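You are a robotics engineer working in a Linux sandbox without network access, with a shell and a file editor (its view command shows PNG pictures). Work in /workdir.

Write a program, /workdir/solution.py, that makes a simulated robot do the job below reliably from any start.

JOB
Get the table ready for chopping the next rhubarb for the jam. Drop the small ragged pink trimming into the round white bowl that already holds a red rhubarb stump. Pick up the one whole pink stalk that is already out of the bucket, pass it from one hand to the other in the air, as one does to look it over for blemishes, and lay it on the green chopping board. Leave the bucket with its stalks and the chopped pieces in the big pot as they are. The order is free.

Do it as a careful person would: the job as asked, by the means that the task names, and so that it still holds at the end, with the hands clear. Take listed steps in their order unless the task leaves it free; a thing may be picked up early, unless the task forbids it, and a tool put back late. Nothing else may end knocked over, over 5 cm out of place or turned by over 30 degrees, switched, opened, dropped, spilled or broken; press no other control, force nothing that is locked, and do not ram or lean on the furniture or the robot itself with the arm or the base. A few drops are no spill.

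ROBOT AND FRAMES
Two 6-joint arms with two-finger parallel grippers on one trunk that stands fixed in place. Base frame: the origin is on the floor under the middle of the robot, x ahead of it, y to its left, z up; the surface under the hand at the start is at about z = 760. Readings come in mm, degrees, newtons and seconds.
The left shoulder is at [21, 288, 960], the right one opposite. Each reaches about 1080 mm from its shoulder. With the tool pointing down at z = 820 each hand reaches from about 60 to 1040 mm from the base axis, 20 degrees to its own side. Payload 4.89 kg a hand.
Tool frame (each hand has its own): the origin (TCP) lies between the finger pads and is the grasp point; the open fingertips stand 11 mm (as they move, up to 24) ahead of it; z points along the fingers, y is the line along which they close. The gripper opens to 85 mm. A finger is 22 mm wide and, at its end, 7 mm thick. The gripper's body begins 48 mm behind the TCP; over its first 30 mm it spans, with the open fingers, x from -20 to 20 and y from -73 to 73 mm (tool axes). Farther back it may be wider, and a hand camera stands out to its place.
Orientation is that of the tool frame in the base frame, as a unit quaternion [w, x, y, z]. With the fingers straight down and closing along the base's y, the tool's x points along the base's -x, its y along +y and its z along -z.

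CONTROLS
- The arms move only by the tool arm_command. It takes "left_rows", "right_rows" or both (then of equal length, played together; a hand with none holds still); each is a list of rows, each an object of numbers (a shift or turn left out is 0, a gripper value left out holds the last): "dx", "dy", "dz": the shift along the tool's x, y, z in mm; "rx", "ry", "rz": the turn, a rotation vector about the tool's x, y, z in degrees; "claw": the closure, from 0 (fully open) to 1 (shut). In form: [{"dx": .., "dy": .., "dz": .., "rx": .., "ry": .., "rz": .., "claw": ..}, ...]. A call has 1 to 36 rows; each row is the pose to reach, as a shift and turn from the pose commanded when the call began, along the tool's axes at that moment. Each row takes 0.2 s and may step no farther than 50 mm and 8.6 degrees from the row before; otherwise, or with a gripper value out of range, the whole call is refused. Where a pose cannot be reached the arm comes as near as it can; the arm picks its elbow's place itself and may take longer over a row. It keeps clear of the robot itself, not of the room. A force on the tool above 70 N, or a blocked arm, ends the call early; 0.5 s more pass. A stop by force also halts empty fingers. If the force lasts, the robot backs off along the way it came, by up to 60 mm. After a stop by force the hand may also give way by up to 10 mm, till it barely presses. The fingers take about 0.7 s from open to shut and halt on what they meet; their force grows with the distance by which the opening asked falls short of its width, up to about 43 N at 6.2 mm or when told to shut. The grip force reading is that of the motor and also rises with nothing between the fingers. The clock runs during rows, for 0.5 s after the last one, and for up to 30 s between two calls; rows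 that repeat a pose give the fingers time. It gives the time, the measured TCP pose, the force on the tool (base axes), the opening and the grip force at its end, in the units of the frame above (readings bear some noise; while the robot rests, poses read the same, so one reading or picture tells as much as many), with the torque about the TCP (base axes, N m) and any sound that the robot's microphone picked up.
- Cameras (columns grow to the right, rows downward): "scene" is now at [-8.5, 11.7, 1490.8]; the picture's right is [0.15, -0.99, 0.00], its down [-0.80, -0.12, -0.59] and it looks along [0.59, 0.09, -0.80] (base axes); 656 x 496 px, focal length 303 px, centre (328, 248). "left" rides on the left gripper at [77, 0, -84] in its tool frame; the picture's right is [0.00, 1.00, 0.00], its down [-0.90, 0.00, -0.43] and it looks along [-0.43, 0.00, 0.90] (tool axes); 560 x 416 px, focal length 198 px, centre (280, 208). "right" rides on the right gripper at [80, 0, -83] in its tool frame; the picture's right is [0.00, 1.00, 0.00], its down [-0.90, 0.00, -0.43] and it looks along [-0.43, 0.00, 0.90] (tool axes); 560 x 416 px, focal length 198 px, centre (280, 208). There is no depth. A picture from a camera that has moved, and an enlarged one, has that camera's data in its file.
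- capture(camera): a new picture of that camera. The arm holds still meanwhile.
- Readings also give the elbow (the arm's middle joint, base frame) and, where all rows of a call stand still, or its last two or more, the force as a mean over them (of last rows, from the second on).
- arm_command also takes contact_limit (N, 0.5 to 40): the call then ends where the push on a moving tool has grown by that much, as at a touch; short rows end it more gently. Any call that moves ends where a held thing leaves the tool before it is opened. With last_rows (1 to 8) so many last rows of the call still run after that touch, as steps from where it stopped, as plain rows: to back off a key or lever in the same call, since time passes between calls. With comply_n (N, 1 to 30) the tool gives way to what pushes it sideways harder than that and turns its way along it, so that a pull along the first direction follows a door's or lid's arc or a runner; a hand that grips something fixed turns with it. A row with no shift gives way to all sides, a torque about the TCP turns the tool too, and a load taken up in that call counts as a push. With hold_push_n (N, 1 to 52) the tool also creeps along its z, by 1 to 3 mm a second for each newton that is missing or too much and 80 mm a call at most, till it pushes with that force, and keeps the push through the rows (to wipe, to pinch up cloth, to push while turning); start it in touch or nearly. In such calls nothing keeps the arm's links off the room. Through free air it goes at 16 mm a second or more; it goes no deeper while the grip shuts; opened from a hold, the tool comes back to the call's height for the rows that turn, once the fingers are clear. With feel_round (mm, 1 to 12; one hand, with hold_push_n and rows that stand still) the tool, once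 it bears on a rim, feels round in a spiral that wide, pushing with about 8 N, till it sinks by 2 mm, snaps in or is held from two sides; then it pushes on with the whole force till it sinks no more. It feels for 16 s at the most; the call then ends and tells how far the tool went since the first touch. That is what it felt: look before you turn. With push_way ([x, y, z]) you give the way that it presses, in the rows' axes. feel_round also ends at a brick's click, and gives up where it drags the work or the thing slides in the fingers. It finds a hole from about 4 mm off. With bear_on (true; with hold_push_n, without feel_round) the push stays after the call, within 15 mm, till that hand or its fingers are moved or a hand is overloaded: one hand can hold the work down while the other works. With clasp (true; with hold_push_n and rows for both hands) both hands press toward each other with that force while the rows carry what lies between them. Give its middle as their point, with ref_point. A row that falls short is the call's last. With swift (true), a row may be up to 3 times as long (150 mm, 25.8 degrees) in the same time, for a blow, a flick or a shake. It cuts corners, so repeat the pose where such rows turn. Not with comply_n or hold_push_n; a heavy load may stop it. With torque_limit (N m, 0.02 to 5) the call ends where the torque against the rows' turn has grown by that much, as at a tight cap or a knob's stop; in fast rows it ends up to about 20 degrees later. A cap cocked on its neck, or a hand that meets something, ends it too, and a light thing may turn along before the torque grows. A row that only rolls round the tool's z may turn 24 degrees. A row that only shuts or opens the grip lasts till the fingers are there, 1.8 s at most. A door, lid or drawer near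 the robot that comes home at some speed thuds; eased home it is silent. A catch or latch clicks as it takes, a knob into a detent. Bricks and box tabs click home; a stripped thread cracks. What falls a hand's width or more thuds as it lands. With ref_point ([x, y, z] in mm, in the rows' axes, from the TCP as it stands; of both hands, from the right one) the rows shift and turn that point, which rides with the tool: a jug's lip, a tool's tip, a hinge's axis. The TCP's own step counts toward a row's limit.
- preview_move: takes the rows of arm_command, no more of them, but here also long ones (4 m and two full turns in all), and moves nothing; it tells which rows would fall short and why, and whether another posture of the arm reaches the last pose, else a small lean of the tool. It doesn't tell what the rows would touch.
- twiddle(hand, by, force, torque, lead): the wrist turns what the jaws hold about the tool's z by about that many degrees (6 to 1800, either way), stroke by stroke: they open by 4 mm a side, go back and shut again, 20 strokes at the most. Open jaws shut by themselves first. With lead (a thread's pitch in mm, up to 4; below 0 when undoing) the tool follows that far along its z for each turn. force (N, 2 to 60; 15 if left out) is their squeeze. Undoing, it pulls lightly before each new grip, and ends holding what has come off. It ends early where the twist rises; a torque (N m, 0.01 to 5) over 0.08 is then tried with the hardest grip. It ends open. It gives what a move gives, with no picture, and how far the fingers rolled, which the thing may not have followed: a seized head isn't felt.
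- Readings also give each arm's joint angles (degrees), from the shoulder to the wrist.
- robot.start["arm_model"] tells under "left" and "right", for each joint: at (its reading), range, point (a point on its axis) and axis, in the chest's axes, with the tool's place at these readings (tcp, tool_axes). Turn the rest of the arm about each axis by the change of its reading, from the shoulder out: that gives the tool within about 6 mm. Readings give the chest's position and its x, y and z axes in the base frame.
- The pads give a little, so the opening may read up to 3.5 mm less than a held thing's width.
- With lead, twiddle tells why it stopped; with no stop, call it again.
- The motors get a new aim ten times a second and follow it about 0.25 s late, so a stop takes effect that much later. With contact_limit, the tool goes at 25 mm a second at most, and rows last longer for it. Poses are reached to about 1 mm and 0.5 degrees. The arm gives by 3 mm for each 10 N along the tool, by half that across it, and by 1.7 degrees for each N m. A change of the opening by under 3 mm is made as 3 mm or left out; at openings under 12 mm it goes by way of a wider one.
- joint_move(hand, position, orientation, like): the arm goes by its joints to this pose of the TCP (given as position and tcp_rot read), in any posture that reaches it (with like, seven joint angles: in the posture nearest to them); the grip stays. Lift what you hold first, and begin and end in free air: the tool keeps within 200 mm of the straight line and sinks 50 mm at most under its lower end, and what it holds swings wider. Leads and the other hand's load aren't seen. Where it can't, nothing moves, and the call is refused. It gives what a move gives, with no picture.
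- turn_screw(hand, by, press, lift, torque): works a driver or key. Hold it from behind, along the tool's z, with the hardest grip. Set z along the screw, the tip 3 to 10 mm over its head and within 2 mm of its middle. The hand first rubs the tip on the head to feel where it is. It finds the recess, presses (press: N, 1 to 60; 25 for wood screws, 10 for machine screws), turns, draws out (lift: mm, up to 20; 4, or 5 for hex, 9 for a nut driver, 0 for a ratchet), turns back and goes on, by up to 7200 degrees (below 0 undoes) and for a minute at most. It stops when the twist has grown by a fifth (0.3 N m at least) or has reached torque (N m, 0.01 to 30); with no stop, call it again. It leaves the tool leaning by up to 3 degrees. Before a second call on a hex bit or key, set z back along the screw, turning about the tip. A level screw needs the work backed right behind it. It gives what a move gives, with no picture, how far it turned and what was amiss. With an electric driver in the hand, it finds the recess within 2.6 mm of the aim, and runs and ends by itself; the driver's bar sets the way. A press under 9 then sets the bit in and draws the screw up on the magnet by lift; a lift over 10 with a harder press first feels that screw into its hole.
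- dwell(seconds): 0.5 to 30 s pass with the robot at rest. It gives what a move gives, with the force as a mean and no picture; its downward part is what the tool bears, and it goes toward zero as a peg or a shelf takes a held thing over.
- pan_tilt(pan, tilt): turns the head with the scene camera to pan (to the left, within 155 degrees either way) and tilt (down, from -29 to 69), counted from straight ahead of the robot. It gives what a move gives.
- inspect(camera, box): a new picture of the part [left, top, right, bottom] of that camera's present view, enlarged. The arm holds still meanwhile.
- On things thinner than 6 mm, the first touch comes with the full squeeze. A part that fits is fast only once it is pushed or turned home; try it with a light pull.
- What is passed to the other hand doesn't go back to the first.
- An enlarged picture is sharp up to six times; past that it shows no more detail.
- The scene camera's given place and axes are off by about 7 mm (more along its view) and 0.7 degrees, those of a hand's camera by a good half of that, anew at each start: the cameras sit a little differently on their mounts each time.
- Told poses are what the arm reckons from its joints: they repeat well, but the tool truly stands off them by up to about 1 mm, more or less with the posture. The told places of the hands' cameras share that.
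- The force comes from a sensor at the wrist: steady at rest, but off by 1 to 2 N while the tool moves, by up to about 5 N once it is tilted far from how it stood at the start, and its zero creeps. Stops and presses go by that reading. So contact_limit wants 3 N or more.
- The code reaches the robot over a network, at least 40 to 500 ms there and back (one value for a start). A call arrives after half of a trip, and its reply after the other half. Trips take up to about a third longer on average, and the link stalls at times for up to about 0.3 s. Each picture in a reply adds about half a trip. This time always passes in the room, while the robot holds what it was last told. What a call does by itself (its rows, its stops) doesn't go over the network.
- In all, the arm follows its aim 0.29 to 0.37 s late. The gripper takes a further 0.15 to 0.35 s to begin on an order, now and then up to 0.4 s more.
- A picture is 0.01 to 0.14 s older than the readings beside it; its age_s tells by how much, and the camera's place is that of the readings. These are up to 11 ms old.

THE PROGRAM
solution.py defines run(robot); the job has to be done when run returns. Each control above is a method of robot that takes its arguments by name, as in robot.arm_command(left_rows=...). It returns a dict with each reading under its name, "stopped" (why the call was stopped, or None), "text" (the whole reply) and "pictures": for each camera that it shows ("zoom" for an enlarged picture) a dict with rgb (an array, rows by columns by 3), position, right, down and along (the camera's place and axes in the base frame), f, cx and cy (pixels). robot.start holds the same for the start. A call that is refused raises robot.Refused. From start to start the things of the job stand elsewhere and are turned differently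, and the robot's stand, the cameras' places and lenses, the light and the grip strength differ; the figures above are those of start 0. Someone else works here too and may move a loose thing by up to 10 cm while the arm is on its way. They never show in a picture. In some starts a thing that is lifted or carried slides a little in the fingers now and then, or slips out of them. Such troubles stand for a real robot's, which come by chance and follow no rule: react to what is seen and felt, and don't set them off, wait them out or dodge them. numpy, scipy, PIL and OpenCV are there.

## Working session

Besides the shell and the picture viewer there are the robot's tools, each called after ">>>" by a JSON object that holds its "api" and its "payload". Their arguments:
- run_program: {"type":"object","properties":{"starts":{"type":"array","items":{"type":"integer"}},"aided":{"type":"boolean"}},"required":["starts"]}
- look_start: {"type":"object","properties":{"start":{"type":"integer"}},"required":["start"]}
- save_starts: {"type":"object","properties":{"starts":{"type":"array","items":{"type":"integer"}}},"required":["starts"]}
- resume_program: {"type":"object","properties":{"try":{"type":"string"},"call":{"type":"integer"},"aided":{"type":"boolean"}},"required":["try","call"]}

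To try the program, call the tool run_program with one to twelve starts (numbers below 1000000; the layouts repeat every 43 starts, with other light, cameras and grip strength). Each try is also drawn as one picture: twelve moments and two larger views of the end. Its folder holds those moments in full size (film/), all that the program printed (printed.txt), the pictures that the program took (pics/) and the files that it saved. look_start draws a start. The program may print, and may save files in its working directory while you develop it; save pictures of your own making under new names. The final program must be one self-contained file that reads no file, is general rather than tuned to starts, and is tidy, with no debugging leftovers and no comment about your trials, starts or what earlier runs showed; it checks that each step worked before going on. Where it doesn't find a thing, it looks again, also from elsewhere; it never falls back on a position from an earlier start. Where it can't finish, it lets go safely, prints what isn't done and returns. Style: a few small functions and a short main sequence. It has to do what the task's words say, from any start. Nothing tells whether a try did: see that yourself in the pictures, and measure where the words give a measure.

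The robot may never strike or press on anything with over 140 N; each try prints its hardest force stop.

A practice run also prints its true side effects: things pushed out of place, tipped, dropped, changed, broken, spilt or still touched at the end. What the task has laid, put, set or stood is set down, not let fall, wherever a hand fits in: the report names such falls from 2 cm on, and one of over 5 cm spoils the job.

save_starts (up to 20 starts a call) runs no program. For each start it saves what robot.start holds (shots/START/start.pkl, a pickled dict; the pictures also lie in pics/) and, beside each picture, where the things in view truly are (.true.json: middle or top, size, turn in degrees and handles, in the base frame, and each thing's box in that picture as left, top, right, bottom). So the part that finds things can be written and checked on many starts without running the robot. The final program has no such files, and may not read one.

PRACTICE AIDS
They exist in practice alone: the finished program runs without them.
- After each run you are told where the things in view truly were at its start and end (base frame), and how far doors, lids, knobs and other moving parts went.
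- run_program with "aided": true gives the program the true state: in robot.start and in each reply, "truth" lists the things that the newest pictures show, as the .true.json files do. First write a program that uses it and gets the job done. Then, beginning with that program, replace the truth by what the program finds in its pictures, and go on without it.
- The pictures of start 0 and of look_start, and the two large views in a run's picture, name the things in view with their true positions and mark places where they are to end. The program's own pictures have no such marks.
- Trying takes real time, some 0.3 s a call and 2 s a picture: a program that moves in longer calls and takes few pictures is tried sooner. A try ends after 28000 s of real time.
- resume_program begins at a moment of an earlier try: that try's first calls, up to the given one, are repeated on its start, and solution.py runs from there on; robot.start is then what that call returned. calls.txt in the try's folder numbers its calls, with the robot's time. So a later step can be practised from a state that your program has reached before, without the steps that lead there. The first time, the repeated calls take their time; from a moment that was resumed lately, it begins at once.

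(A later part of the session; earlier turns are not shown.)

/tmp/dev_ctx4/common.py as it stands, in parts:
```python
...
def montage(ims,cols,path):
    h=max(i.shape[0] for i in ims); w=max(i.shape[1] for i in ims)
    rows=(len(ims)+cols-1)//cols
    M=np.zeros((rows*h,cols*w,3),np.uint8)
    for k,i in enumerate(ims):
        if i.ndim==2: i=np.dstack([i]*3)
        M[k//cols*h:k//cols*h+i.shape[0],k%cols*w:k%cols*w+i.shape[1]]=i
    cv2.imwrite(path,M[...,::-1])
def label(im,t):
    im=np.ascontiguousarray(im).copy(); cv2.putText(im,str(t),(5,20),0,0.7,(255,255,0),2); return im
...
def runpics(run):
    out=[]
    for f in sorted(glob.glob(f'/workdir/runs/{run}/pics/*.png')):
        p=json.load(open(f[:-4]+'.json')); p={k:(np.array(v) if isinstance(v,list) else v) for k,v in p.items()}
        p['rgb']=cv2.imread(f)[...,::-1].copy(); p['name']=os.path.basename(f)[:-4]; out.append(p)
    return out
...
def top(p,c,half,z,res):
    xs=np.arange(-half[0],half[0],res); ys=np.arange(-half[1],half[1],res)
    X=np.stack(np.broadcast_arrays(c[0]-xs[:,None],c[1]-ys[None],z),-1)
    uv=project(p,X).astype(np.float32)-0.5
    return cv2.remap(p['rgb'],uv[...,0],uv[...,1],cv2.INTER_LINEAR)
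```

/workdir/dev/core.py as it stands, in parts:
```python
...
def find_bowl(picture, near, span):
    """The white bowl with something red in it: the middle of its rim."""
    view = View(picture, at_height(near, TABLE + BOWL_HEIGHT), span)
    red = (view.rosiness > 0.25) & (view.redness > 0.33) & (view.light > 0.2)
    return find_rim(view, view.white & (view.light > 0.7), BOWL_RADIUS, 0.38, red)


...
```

>>> {"api": "run_program", "payload": {"starts": [32,33,34,35,36,37,38,39,40,41,42]}}

```text
start 32: the program ran to its end; ended at 129 s after 71 calls; force stops 0; side effects: none; picture: runs/047_start32/film.png
truly, at the start (base frame, mm): rhubarb trimming middle [661.0, -163.0, 765.0], turned 90.0 degrees; scrap bowl middle [810.0, -130.0, 794.0], turned 90.0 degrees; rhubarb stalk middle [457.0, 151.0, 769.0], turned -38.0 degrees; chopping board middle [474.0, -129.0, 764.0], turned 91.0 degrees; rhubarb stalk middle [581.0, -423.0, 1023.0], turned 97.0 degrees; rhubarb stalk middle [596.0, -402.0, 959.0], turned 40.0 degrees; rhubarb stalk middle [627.0, -448.0, 959.0], turned -9.0 degrees; rhubarb stalk middle [502.0, -387.0, 962.0], turned 91.0 degrees; rhubarb stalk middle [640.0, -470.0, 988.0], turned 88.0 degrees; rhubarb stalk middle [561.0, -389.0, 902.0], turned 95.0 degrees; rhubarb stalk middle [639.0, -429.0, 907.0], turned 7.0 degrees; rhubarb stalk middle [538.0, -476.0, 996.0], turned 163.0 degrees; rhubarb stalk middle [571.0, -473.0, 934.0], turned 119.0 degrees; rhubarb stalk middle [597.0, -465.0, 913.0], turned -7.0 degrees; rhubarb stalk middle [618.0, -457.0, 897.0], turned 1.0 degrees; rhubarb stalk middle [665.0, -484.0, 933.0], turned -31.0 degrees
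truly, at the end (base frame, mm): rhubarb trimming middle [815.0, -136.0, 796.0], turned 90.0 degrees; scrap bowl middle [810.0, -130.0, 794.0], turned 90.0 degrees; rhubarb stalk middle [468.0, -133.0, 777.0], turned -121.0 degrees; chopping board middle [474.0, -129.0, 764.0], turned 91.0 degrees
truly, parts that move: shutter button slides from 0 (shut) to 2 (open) mm: -0 at the start, -0 to -0 on the way, -0 at the end; bucket handle turns from 0 (shut) to 251 (open) degrees: -0 at the start, -0 to -0 on the way, -0 at the end
done: the trimming into the bowl
done: the stalk onto the board

start 33: the program ran to its end; ended at 140 s after 71 calls; force stops 0; side effects: none; picture: runs/047_start33/film.png
truly, at the start (base frame, mm): rhubarb trimming middle [572.0, -127.0, 765.0], turned 152.0 degrees; scrap bowl middle [710.0, -130.0, 794.0], turned 90.0 degrees; rhubarb stalk middle [330.0, 225.0, 769.0], turned 137.0 degrees; chopping board middle [374.0, -129.0, 764.0], turned 91.0 degrees; rhubarb stalk middle [481.0, -423.0, 1023.0], turned 97.0 degrees; rhubarb stalk middle [496.0, -402.0, 959.0], turned 40.0 degrees; rhubarb stalk middle [402.0, -387.0, 962.0], turned 91.0 degrees; rhubarb stalk middle [527.0, -448.0, 959.0], turned -9.0 degrees; rhubarb stalk middle [540.0, -470.0, 988.0], turned 88.0 degrees; rhubarb stalk middle [461.0, -389.0, 902.0], turned 95.0 degrees; rhubarb stalk middle [438.0, -476.0, 996.0], turned 163.0 degrees; rhubarb stalk middle [387.0, -470.0, 1001.0], turned 152.0 degrees; rhubarb stalk middle [539.0, -429.0, 907.0], turned 7.0 degrees; rhubarb stalk middle [471.0, -473.0, 934.0], turned 119.0 degrees; rhubarb stalk middle [377.0, -461.0, 967.0], turned 109.0 degrees; rhubarb stalk middle [427.0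, -436.0, 901.0], turned 58.0 degrees
truly, at the end (base frame, mm): rhubarb trimming middle [714.0, -140.0, 796.0], turned 148.0 degrees; scrap bowl middle [710.0, -130.0, 794.0], turned 90.0 degrees; rhubarb stalk middle [360.0, -127.0, 777.0], turned 59.0 degrees; chopping board middle [374.0, -129.0, 764.0], turned 91.0 degrees; rhubarb stalk middle [402.0, -387.0, 962.0], turned 90.0 degrees; rhubarb stalk middle [483.0, -421.0, 1022.0], turned 96.0 degrees; sugar tub middle [560.0, 500.0, 833.0], turned 50.0 degrees; rhubarb stalk middle [387.0, -470.0, 1001.0], turned 152.0 degrees; rhubarb stalk middle [377.0, -461.0, 967.0], turned 109.0 degrees; rhubarb stalk middle [438.0, -475.0, 995.0], turned 162.0 degrees; rhubarb stalk middle [379.0, -516.0, 991.0], turned 134.0 degrees
truly, parts that move: shutter button slides from 0 (shut) to 2 (open) mm: -0 at the start, -0 to -0 on the way, -0 at the end; bucket handle turns from 0 (shut) to 251 (open) degrees: -0 at the start, -0 to -0 on the way, -0 at the end
done: the trimming into the bowl
done: the stalk onto the board

start 34: the program ran to its end; ended at 126 s after 71 calls; force stops 0; side effects: none; picture: runs/047_start34/film.png
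truly, at the start (base frame, mm): rhubarb trimming middle [608.0, -74.0, 765.0], turned -78.0 degrees; scrap bowl middle [760.0, -130.0, 794.0], turned 90.0 degrees; rhubarb stalk middle [382.0, 338.0, 769.0], turned -77.0 degrees; chopping board middle [424.0, -128.0, 764.0], turned 91.0 degrees; rhubarb stalk middle [531.0, -423.0, 1023.0], turned 97.0 degrees; rhubarb stalk middle [546.0, -402.0, 959.0], turned 40.0 degrees; rhubarb stalk middle [452.0, -387.0, 962.0], turned 91.0 degrees; rhubarb stalk middle [590.0, -470.0, 988.0], turned 88.0 degrees; rhubarb stalk middle [577.0, -448.0, 959.0], turned -9.0 degrees; rhubarb stalk middle [489.0, -476.0, 996.0], turned 163.0 degrees; rhubarb stalk middle [437.0, -470.0, 1001.0], turned 152.0 degrees; rhubarb stalk middle [511.0, -388.0, 902.0], turned 95.0 degrees; rhubarb stalk middle [589.0, -429.0, 907.0], turned 7.0 degrees; rhubarb stalk middle [522.0, -472.0, 934.0], turned 119.0 degrees; rhubarb stalk middle [427.0, -461.0, 967.0], turned 109.0 degrees; rhubarb stalk middle [471.0, -496.0, 961.0], turned 115.0 degrees
truly, at the end (base frame, mm): rhubarb trimming middle [755.0, -118.0, 789.0], turned -78.0 degrees; scrap bowl middle [760.0, -130.0, 794.0], turned 90.0 degrees; rhubarb stalk middle [407.0, -124.0, 777.0], turned -122.0 degrees; chopping board middle [424.0, -128.0, 764.0], turned 91.0 degrees; rhubarb stalk middle [452.0, -387.0, 962.0], turned 91.0 degrees; rhubarb stalk middle [437.0, -470.0, 1001.0], turned 152.0 degrees; sugar tub middle [610.0, 500.0, 833.0], turned 50.0 degrees; rhubarb stalk middle [532.0, -423.0, 1023.0], turned 97.0 degrees; rhubarb stalk middle [427.0, -461.0, 967.0], turned 109.0 degrees
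truly, parts that move: shutter button slides from 0 (shut) to 2 (open) mm: -0 at the start, -0 to -0 on the way, -0 at the end; bucket handle turns from 0 (shut) to 251 (open) degrees: -0 at the start, -0 to -0 on the way, -0 at the end
done: the trimming into the bowl
done: the stalk onto the board

start 35: the program ran to its end; ended at 133 s after 73 calls; force stops 0; side effects: none; picture: runs/047_start35/film.png
truly, at the start (base frame, mm): rhubarb trimming middle [620.0, -187.0, 765.0], turned 95.0 degrees; scrap bowl middle [760.0, -180.0, 794.0], turned 90.0 degrees; rhubarb stalk middle [379.0, 173.0, 769.0], turned -134.0 degrees; chopping board middle [424.0, -179.0, 764.0], turned 91.0 degrees; rhubarb stalk middle [452.0, -437.0, 962.0], turned 91.0 degrees; rhubarb stalk middle [531.0, -473.0, 1023.0], turned 97.0 degrees; rhubarb stalk middle [546.0, -452.0, 959.0], turned 40.0 degrees; rhubarb stalk middle [511.0, -439.0, 902.0], turned 95.0 degrees; rhubarb stalk middle [437.0, -520.0, 1001.0], turned 152.0 degrees; rhubarb stalk middle [427.0, -511.0, 967.0], turned 109.0 degrees; stock pot middle [713.0, 124.0, 840.0], turned 94.0 degrees; rhubarb stalk middle [488.0, -526.0, 996.0], turned 163.0 degrees; rhubarb stalk middle [477.0, -486.0, 901.0], turned 58.0 degrees; rhubarb piece middle [678.0, 121.0, 775.0], turned 90.0 degrees; rhubarb stalk middle [577.0, -498.0, 959.0], turned -9.0 degrees; rhubarb piece middle [676.0, 156.0, 772.0], turned 90.0 degrees
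truly, at the end (base frame, mm): rhubarb trimming middle [770.0, -197.0, 795.0], turned 103.0 degrees; scrap bowl middle [760.0, -180.0, 794.0], turned 90.0 degrees; rhubarb stalk middle [420.0, -178.0, 777.0], turned -122.0 degrees; chopping board middle [424.0, -179.0, 764.0], turned 91.0 degrees; sugar tub middle [610.0, 450.0, 833.0], turned 50.0 degrees; rhubarb stalk middle [452.0, -437.0, 962.0], turned 91.0 degrees
truly, parts that move: shutter button slides from 0 (shut) to 2 (open) mm: -0 at the start, -0 to -0 on the way, -0 at the end; bucket handle turns from 0 (shut) to 251 (open) degrees: -0 at the start, -0 to -0 on the way, -0 at the end
done: the trimming into the bowl
done: the stalk onto the board

start 36: the program ran to its end; ended at 177 s after 90 calls; force stops 0; side effects: none; picture: runs/047_start36/film.png
truly, at the start (base frame, mm): rhubarb trimming middle [583.0, -212.0, 765.0], turned -8.0 degrees; scrap bowl middle [710.0, -230.0, 794.0], turned 90.0 degrees; rhubarb stalk middle [343.0, 229.0, 769.0], turned 161.0 degrees; chopping board middle [374.0, -228.0, 764.0], turned 91.0 degrees; rhubarb stalk middle [402.0, -487.0, 962.0], turned 91.0 degrees; stock pot middle [663.0, 74.0, 840.0], turned 94.0 degrees; rhubarb stalk middle [481.0, -523.0, 1023.0], turned 97.0 degrees; rhubarb stalk middle [496.0, -502.0, 959.0], turned 40.0 degrees; rhubarb stalk middle [388.0, -570.0, 1001.0], turned 152.0 degrees; rhubarb piece middle [628.0, 71.0, 775.0], turned 90.0 degrees; rhubarb piece middle [626.0, 106.0, 772.0], turned 90.0 degrees; rhubarb piece middle [623.0, 141.0, 772.0], turned 90.0 degrees; rhubarb stalk middle [377.0, -561.0, 967.0], turned 109.0 degrees; rhubarb piece middle [631.0, 36.0, 773.0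], turned 90.0 degrees; rhubarb piece middle [661.0, 109.0, 772.0], turned 90.0 degrees; rhubarb stalk middle [461.0, -488.0, 902.0], turned 95.0 degrees
truly, at the end (base frame, mm): rhubarb trimming middle [726.0, -223.0, 791.0], turned 2.0 degrees; scrap bowl middle [710.0, -230.0, 794.0], turned 90.0 degrees; rhubarb stalk middle [357.0, -227.0, 777.0], turned 59.0 degrees; chopping board middle [374.0, -228.0, 764.0], turned 91.0 degrees; sugar tub middle [560.0, 400.0, 833.0], turned 50.0 degrees
truly, parts that move: shutter button slides from 0 (shut) to 2 (open) mm: -0 at the start, -0 to -0 on the way, -0 at the end; bucket handle turns from 0 (shut) to 251 (open) degrees: -0 at the start, -0 to -0 on the way, -0 at the end
done: the trimming into the bowl
done: the stalk onto the board

start 37: the simulator could not run this start; take another

start 38: the program ran to its end; ended at 128 s after 71 calls; force stops 0; side effects: none; picture: runs/047_start38/film.png
truly, at the start (base frame, mm): rhubarb trimming middle [579.0, -144.0, 765.0], turned -93.0 degrees; scrap bowl middle [710.0, -180.0, 794.0], turned 90.0 degrees; rhubarb stalk middle [328.0, 164.0, 769.0], turned -146.0 degrees; chopping board middle [374.0, -178.0, 764.0], turned 91.0 degrees; rhubarb stalk middle [496.0, -452.0, 959.0], turned 40.0 degrees; rhubarb stalk middle [527.0, -498.0, 959.0], turned -9.0 degrees; rhubarb stalk middle [540.0, -520.0, 988.0], turned 88.0 degrees; rhubarb stalk middle [481.0, -473.0, 1023.0], turned 97.0 degrees; rhubarb stalk middle [539.0, -479.0, 907.0], turned 7.0 degrees; rhubarb stalk middle [565.0, -534.0, 933.0], turned -31.0 degrees; rhubarb stalk middle [519.0, -506.0, 897.0], turned 1.0 degrees; rhubarb stalk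 middle [461.0, -438.0, 902.0], turned 95.0 degrees; rhubarb stalk middle [497.0, -515.0, 913.0], turned -7.0 degrees; bucket handle middle [542.0, -529.0, 885.0], turned to -0.0 degrees (shut 0.0, open 251.0); rhubarb stalk middle [565.0, -540.0, 874.0], turned -22.0 degrees; stock pot middle [663.0, 124.0, 840.0], turned 94.0 degrees
truly, at the end (base frame, mm): rhubarb trimming middle [709.0, -170.0, 790.0], turned -99.0 degrees; scrap bowl middle [710.0, -180.0, 794.0], turned 90.0 degrees; rhubarb stalk middle [354.0, -178.0, 777.0], turned -121.0 degrees; chopping board middle [374.0, -179.0, 764.0], turned 91.0 degrees; sugar tub middle [560.0, 450.0, 833.0], turned 50.0 degrees; rhubarb stalk middle [402.0, -437.0, 962.0], turned 91.0 degrees; rhubarb stalk middle [481.0, -473.0, 1023.0], turned 97.0 degrees; rhubarb stalk middle [388.0, -520.0, 1001.0], turned 152.0 degrees
truly, parts that move: bucket handle turns from 0 (shut) to 251 (open) degrees: -0 at the start, -0 to -0 on the way, -0 at the end; shutter button slides from 0 (shut) to 2 (open) mm: -0 at the start, -0 to -0 on the way, -0 at the end
done: the trimming into the bowl
done: the stalk onto the board

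start 39: the program ran to its end; ended at 127 s after 71 calls; force stops 0; side effects: none; picture: runs/047_start39/film.png
truly, at the start (base frame, mm): rhubarb trimming middle [610.0, -165.0, 765.0], turned 165.0 degrees; scrap bowl middle [760.0, -180.0, 794.0], turned 90.0 degrees; rhubarb stalk middle [411.0, 186.0, 769.0], turned -67.0 degrees; chopping board middle [424.0, -179.0, 764.0], turned 91.0 degrees; stock pot middle [713.0, 124.0, 840.0], turned 94.0 degrees; rhubarb stalk middle [452.0, -437.0, 962.0], turned 91.0 degrees; rhubarb piece middle [713.0, 123.0, 771.0], turned 90.0 degrees; rhubarb piece middle [715.0, 88.0, 772.0], turned 90.0 degrees; rhubarb piece middle [711.0, 158.0, 772.0], turned 90.0 degrees; rhubarb piece middle [718.0, 54.0, 773.0], turned 90.0 degrees; rhubarb piece middle [708.0, 193.0, 772.0], turned 90.0 degrees; rhubarb piece middle [748.0, 126.0, 771.0], turned 90.0 degrees; rhubarb piece middle [751.0, 91.0, 773.0], turned 90.0 degrees; rhubarb piece middle [745.0, 161.0, 771.0], turned 90.0 degrees; rhubarb piece middle [753.0, 56.0, 773.0], turned 90.0 degrees; rhubarb piece middle [743.0, 196.0, 772.0], turned 90.0 degrees
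truly, at the end (base frame, mm): rhubarb trimming middle [752.0, -181.0, 789.0], turned 159.0 degrees; scrap bowl middle [760.0, -180.0, 794.0], turned 90.0 degrees; rhubarb stalk middle [411.0, -174.0, 777.0], turned -121.0 degrees; chopping board middle [424.0, -179.0, 764.0], turned 91.0 degrees; sugar tub middle [610.0, 450.0, 833.0], turned 50.0 degrees; rhubarb stalk middle [452.0, -437.0, 962.0], turned 91.0 degrees
truly, parts that move: shutter button slides from 0 (shut) to 2 (open) mm: -0 at the start, -0 to -0 on the way, -0 at the end; bucket handle turns from 0 (shut) to 251 (open) degrees: -0 at the start, -0 to -0 on the way, -0 at the end
done: the trimming into the bowl
done: the stalk onto the board

start 40: the program ran to its end; ended at 130 s after 71 calls; force stops 0; side effects: none; picture: runs/047_start40/film.png
truly, at the start (base frame, mm): rhubarb trimming middle [664.0, -93.0, 765.0], turned 18.0 degrees; scrap bowl middle [810.0, -130.0, 794.0], turned 90.0 degrees; rhubarb stalk middle [374.0, 282.0, 769.0], turned 86.0 degrees; chopping board middle [474.0, -129.0, 764.0], turned 91.0 degrees; rhubarb stalk middle [502.0, -387.0, 962.0], turned 91.0 degrees; rhubarb stalk middle [581.0, -423.0, 1023.0], turned 97.0 degrees; rhubarb stalk middle [487.0, -470.0, 1001.0], turned 152.0 degrees; rhubarb stalk middle [596.0, -402.0, 959.0], turned 40.0 degrees; rhubarb stalk middle [477.0, -461.0, 967.0], turned 109.0 degrees; rhubarb stalk middle [538.0, -476.0, 996.0], turned 163.0 degrees; rhubarb stalk middle [561.0, -389.0, 902.0], turned 95.0 degrees; stock pot middle [763.0, 174.0, 840.0], turned 94.0 degrees; rhubarb stalk middle [527.0, -436.0, 901.0], turned 58.0 degrees; rhubarb stalk middle [627.0, -448.0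, 959.0], turned -9.0 degrees; rhubarb stalk middle [500.0, -502.0, 969.0], turned -155.0 degrees; rhubarb stalk middle [521.0, -496.0, 961.0], turned 115.0 degrees
truly, at the end (base frame, mm): rhubarb trimming middle [813.0, -140.0, 796.0], turned 59.0 degrees; scrap bowl middle [810.0, -130.0, 794.0], turned 90.0 degrees; rhubarb stalk middle [455.0, -127.0, 777.0], turned 58.0 degrees; chopping board middle [474.0, -129.0, 764.0], turned 91.0 degrees
truly, parts that move: bucket handle turns from 0 (shut) to 251 (open) degrees: -0 at the start, -0 to -0 on the way, -0 at the end; shutter button slides from 0 (shut) to 2 (open) mm: -0 at the start, -0 to -0 on the way, -0 at the end
done: the trimming into the bowl
done: the stalk onto the board

start 41: the program ran to its end; ended at 136 s after 71 calls; force stops 0; side effects: none; picture: runs/047_start41/film.png
truly, at the start (base frame, mm): rhubarb trimming middle [564.0, -144.0, 765.0], turned 102.0 degrees; scrap bowl middle [710.0, -180.0, 794.0], turned 90.0 degrees; rhubarb stalk middle [307.0, 236.0, 769.0], turned 93.0 degrees; chopping board middle [374.0, -179.0, 764.0], turned 91.0 degrees; stock pot middle [663.0, 124.0, 840.0], turned 94.0 degrees; rhubarb piece middle [593.0, 118.0, 775.0], turned 90.0 degrees; rhubarb stalk middle [402.0, -437.0, 962.0], turned 91.0 degrees; rhubarb piece middle [628.0, 121.0, 775.0], turned 90.0 degrees; rhubarb piece middle [631.0, 86.0, 773.0], turned 90.0 degrees; rhubarb piece middle [633.0, 51.0, 773.0], turned 90.0 degrees; rhubarb piece middle [626.0, 156.0, 772.0], turned 90.0 degrees; rhubarb piece middle [665.0, 88.0, 772.0], turned 90.0 degrees; rhubarb piece middle [663.0, 123.0, 771.0], turned 90.0 degrees; rhubarb piece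 middle [623.0, 191.0, 772.0], turned 90.0 degrees; rhubarb piece middle [668.0, 54.0, 773.0], turned 90.0 degrees; rhubarb piece middle [661.0, 158.0, 772.0], turned 90.0 degrees
truly, at the end (base frame, mm): rhubarb trimming middle [721.0, -191.0, 794.0], turned 92.0 degrees; scrap bowl middle [710.0, -180.0, 794.0], turned 90.0 degrees; rhubarb stalk middle [347.0, -188.0, 777.0], turned 59.0 degrees; chopping board middle [374.0, -179.0, 764.0], turned 91.0 degrees; sugar tub middle [560.0, 450.0, 833.0], turned 50.0 degrees; rhubarb stalk middle [402.0, -437.0, 962.0], turned 91.0 degrees; rhubarb stalk middle [481.0, -473.0, 1023.0], turned 97.0 degrees; rhubarb stalk middle [387.0, -520.0, 1001.0], turned 152.0 degrees
truly, parts that move: shutter button slides from 0 (shut) to 2 (open) mm: -0 at the start, -0 to -0 on the way, -0 at the end; bucket handle turns from 0 (shut) to 251 (open) degrees: -0 at the start, -0 to -0 on the way, -0 at the end
done: the trimming into the bowl
done: the stalk onto the board

start 42: the program ran to its end; ended at 149 s after 71 calls; force stops 0; side effects: none; picture: runs/047_start42/film.png
truly, at the start (base frame, mm): rhubarb trimming middle [635.0, -183.0, 765.0], turned 0.0 degrees; scrap bowl middle [760.0, -230.0, 794.0], turned 90.0 degrees; rhubarb stalk middle [412.0, 114.0, 769.0], turned 145.0 degrees; chopping board middle [424.0, -228.0, 764.0], turned 91.0 degrees; rhubarb stalk middle [452.0, -487.0, 962.0], turned 91.0 degrees; rhubarb stalk middle [531.0, -523.0, 1023.0], turned 97.0 degrees; rhubarb stalk middle [438.0, -570.0, 1001.0], turned 152.0 degrees; rhubarb stalk middle [427.0, -561.0, 967.0], turned 109.0 degrees; rhubarb stalk middle [546.0, -502.0, 959.0], turned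 40.0 degrees; stock pot middle [713.0, 74.0, 840.0], turned 94.0 degrees; rhubarb stalk middle [489.0, -576.0, 996.0], turned 163.0 degrees; rhubarb stalk middle [511.0, -488.0, 902.0], turned 95.0 degrees; rhubarb stalk middle [477.0, -536.0, 901.0], turned 58.0 degrees; rhubarb piece middle [678.0, 71.0, 775.0], turned 90.0 degrees; rhubarb stalk middle [450.0, -602.0, 969.0], turned -155.0 degrees; rhubarb stalk middle [429.0, -616.0, 991.0], turned 134.0 degrees
truly, at the end (base frame, mm): rhubarb trimming middle [747.0, -232.0, 787.0], turned 2.0 degrees; scrap bowl middle [760.0, -230.0, 794.0], turned 90.0 degrees; rhubarb stalk middle [401.0, -240.0, 777.0], turned 58.0 degrees; chopping board middle [424.0, -229.0, 764.0], turned 91.0 degrees; sugar tub middle [610.0, 400.0, 833.0], turned 50.0 degrees
truly, parts that move: bucket handle turns from 0 (shut) to 251 (open) degrees: -0 at the start, -0 to -0 on the way, -0 at the end; shutter button slides from 0 (shut) to 2 (open) mm: -0 at the start, -0 to -0 on the way, -0 at the end
done: the trimming into the bowl
done: the stalk onto the board
```

>>> {"api": "run_program", "payload": {"starts": [80]}}

```text
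start 80: the program ran to its end; ended at 143 s after 71 calls; force stops 0; side effects: none; picture: runs/048_start80/film.png
truly, at the start (base frame, mm): rhubarb trimming middle [685.0, -126.0, 765.0], turned 169.0 degrees; scrap bowl middle [810.0, -180.0, 794.0], turned 90.0 degrees; rhubarb stalk middle [445.0, 216.0, 769.0], turned 35.0 degrees; chopping board middle [474.0, -178.0, 764.0], turned 91.0 degrees; rhubarb stalk middle [502.0, -437.0, 962.0], turned 91.0 degrees; rhubarb stalk middle [581.0, -473.0, 1023.0], turned 97.0 degrees; rhubarb stalk middle [488.0, -520.0, 1001.0], turned 152.0 degrees; rhubarb stalk middle [596.0, -452.0, 959.0], turned 40.0 degrees; rhubarb stalk middle [477.0, -511.0, 967.0], turned 109.0 degrees; rhubarb stalk middle [539.0, -526.0, 996.0], turned 163.0 degrees; rhubarb stalk middle [561.0, -438.0, 902.0], turned 95.0 degrees; rhubarb stalk middle [527.0, -486.0, 901.0], turned 58.0 degrees; rhubarb stalk middle [500.0, -552.0, 969.0], turned -155.0 degrees; rhubarb stalk middle [521.0, -545.0, 961.0], turned 115.0 degrees; rhubarb stalk middle [479.0, -566.0, 991.0], turned 134.0 degrees; rhubarb stalk middle [627.0, -498.0, 959.0], turned -9.0 degrees
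truly, at the end (base frame, mm): rhubarb trimming middle [803.0, -181.0, 789.0], turned 159.0 degrees; scrap bowl middle [810.0, -180.0, 794.0], turned 90.0 degrees; rhubarb stalk middle [453.0, -184.0, 777.0], turned 59.0 degrees; chopping board middle [474.0, -178.0, 764.0], turned 91.0 degrees
truly, parts that move: bucket handle turns from 0 (shut) to 251 (open) degrees: -0 at the start, -0 to -0 on the way, -0 at the end; shutter button slides from 0 (shut) to 2 (open) mm: -0 at the start, -0 to -0 on the way, -0 at the end
done: the trimming into the bowl
done: the stalk onto the board
```

```bash
cd /workdir/dev && python - <<'E'
import sys; sys.path.insert(0,'/workdir/dev')
from common import *
import core as S
ims=[]
for r in sorted(glob.glob('/workdir/runs/047_*')+glob.glob('/workdir/runs/048_*')):
    run=os.path.basename(r)
    ps=[p for p in runpics(run) if 'scene' in p['name']]
    if len(ps)<3: continue
    p=ps[-1]; b=S.find_bowl(p,[600,0],(950,1600))
    ims.append(label(top(p,[b[0]-130,b[1]],(360,240),775,1.5),run[4:]))
montage(ims,4,'/workdir/v/a.png')
E
ls /workdir/runs/047_start33/film; cmp /workdir/solution.py /workdir/runs/047_start33/solution.py && echo same; cat /workdir/runs/04[678]_*/printed.txt | sort | uniq -c
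```

```text
00_0s.png
01_17s.png
02_18s.png
03_29s.png
04_48s.png
05_64s.png
06_66s.png
07_83s.png
08_102s.png
09_118s.png
10_139s.png
11_140s.png
same
     21 done: the stalk onto the board
     21 done: the trimming into the bowl
```

View /workdir/v/a.png

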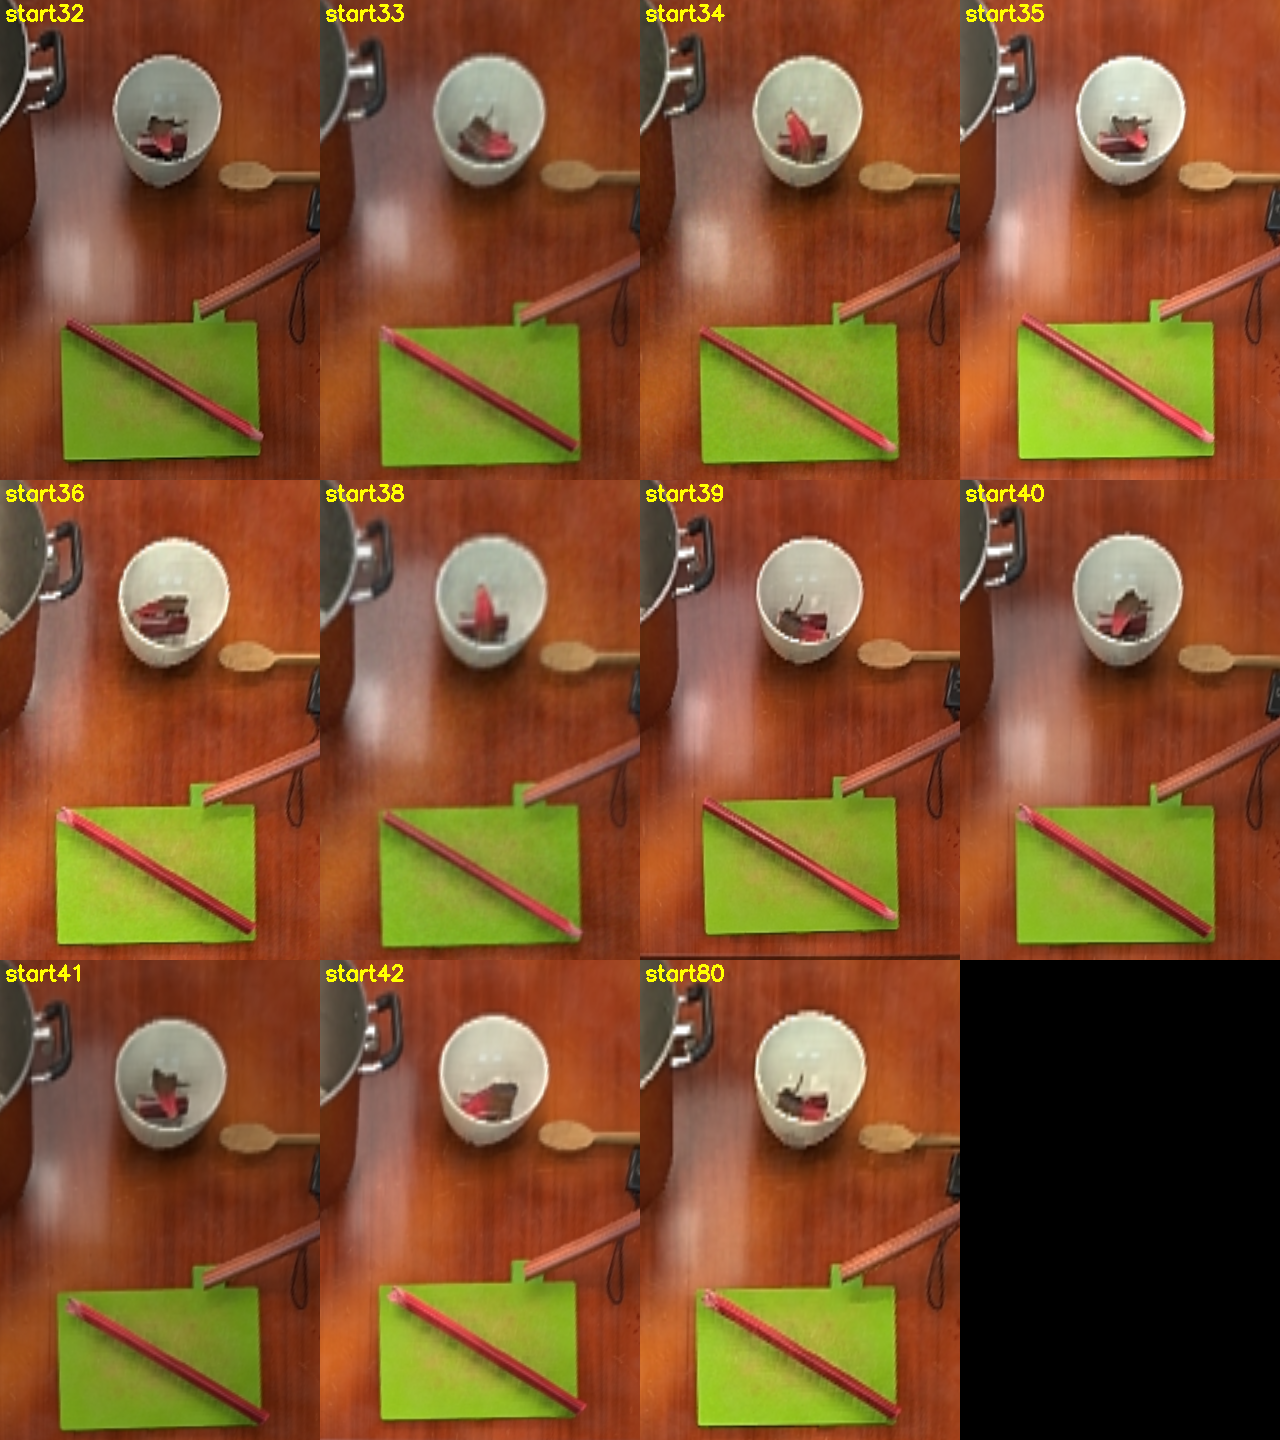

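View /workdir/runs/047_start33/film.png

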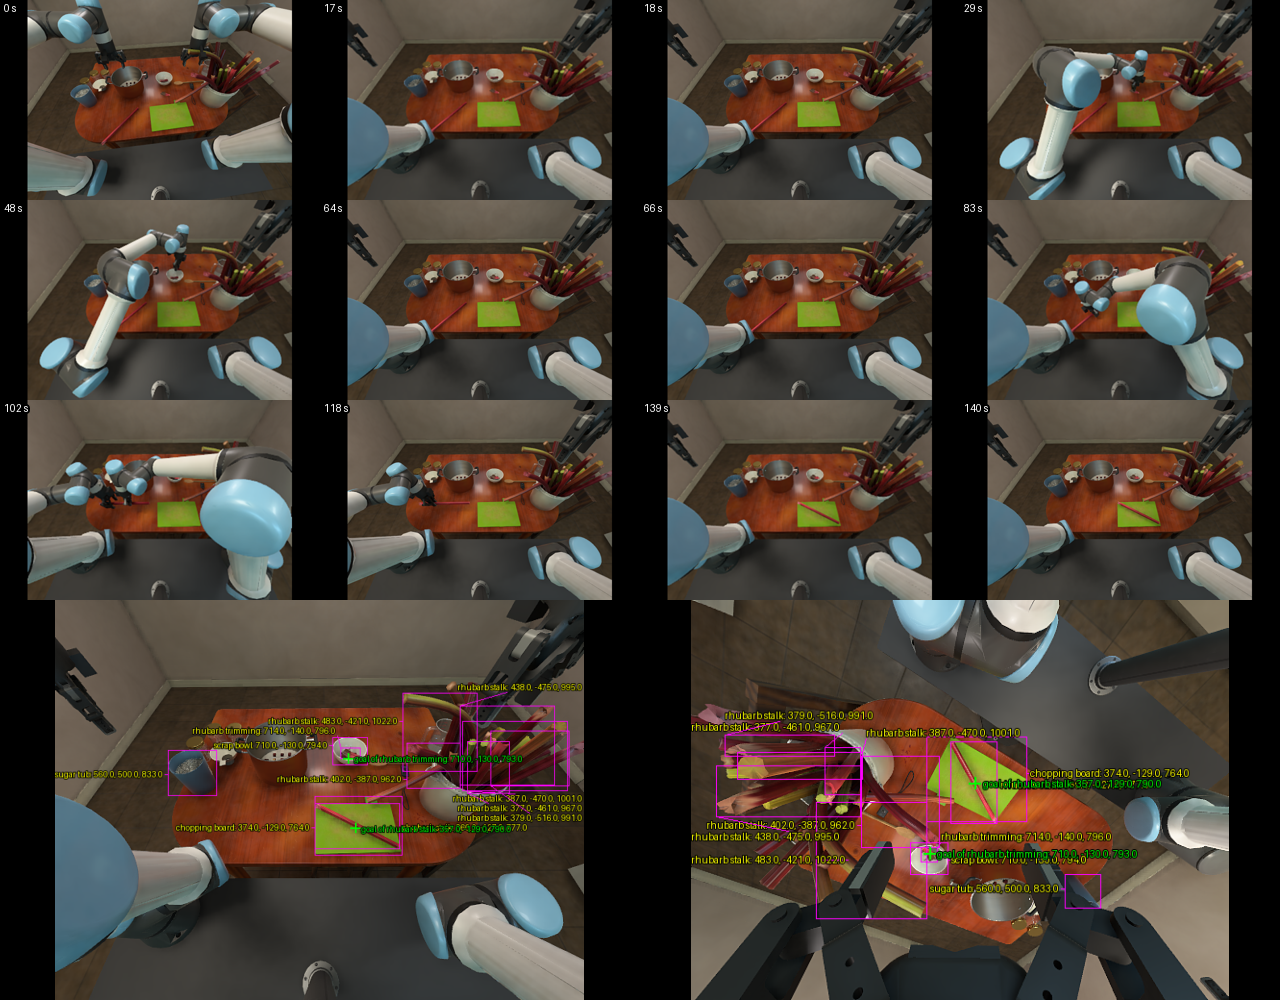

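```bash
cd /workdir && python -m pyflakes solution.py 2>/dev/null; grep -nE "open\(|imwrite|truth|pickle|json|print\(" solution.py; wc -l solution.py; cmp solution.py runs/048_start80/solution.py && echo "identical to the tested file"
```

```text
857:            print(f"went wrong: {trouble}")
867:        print(f"{'done' if ready and persist(kitchen, step) else 'not done'}: {name}")
867 solution.py
identical to the tested file
```

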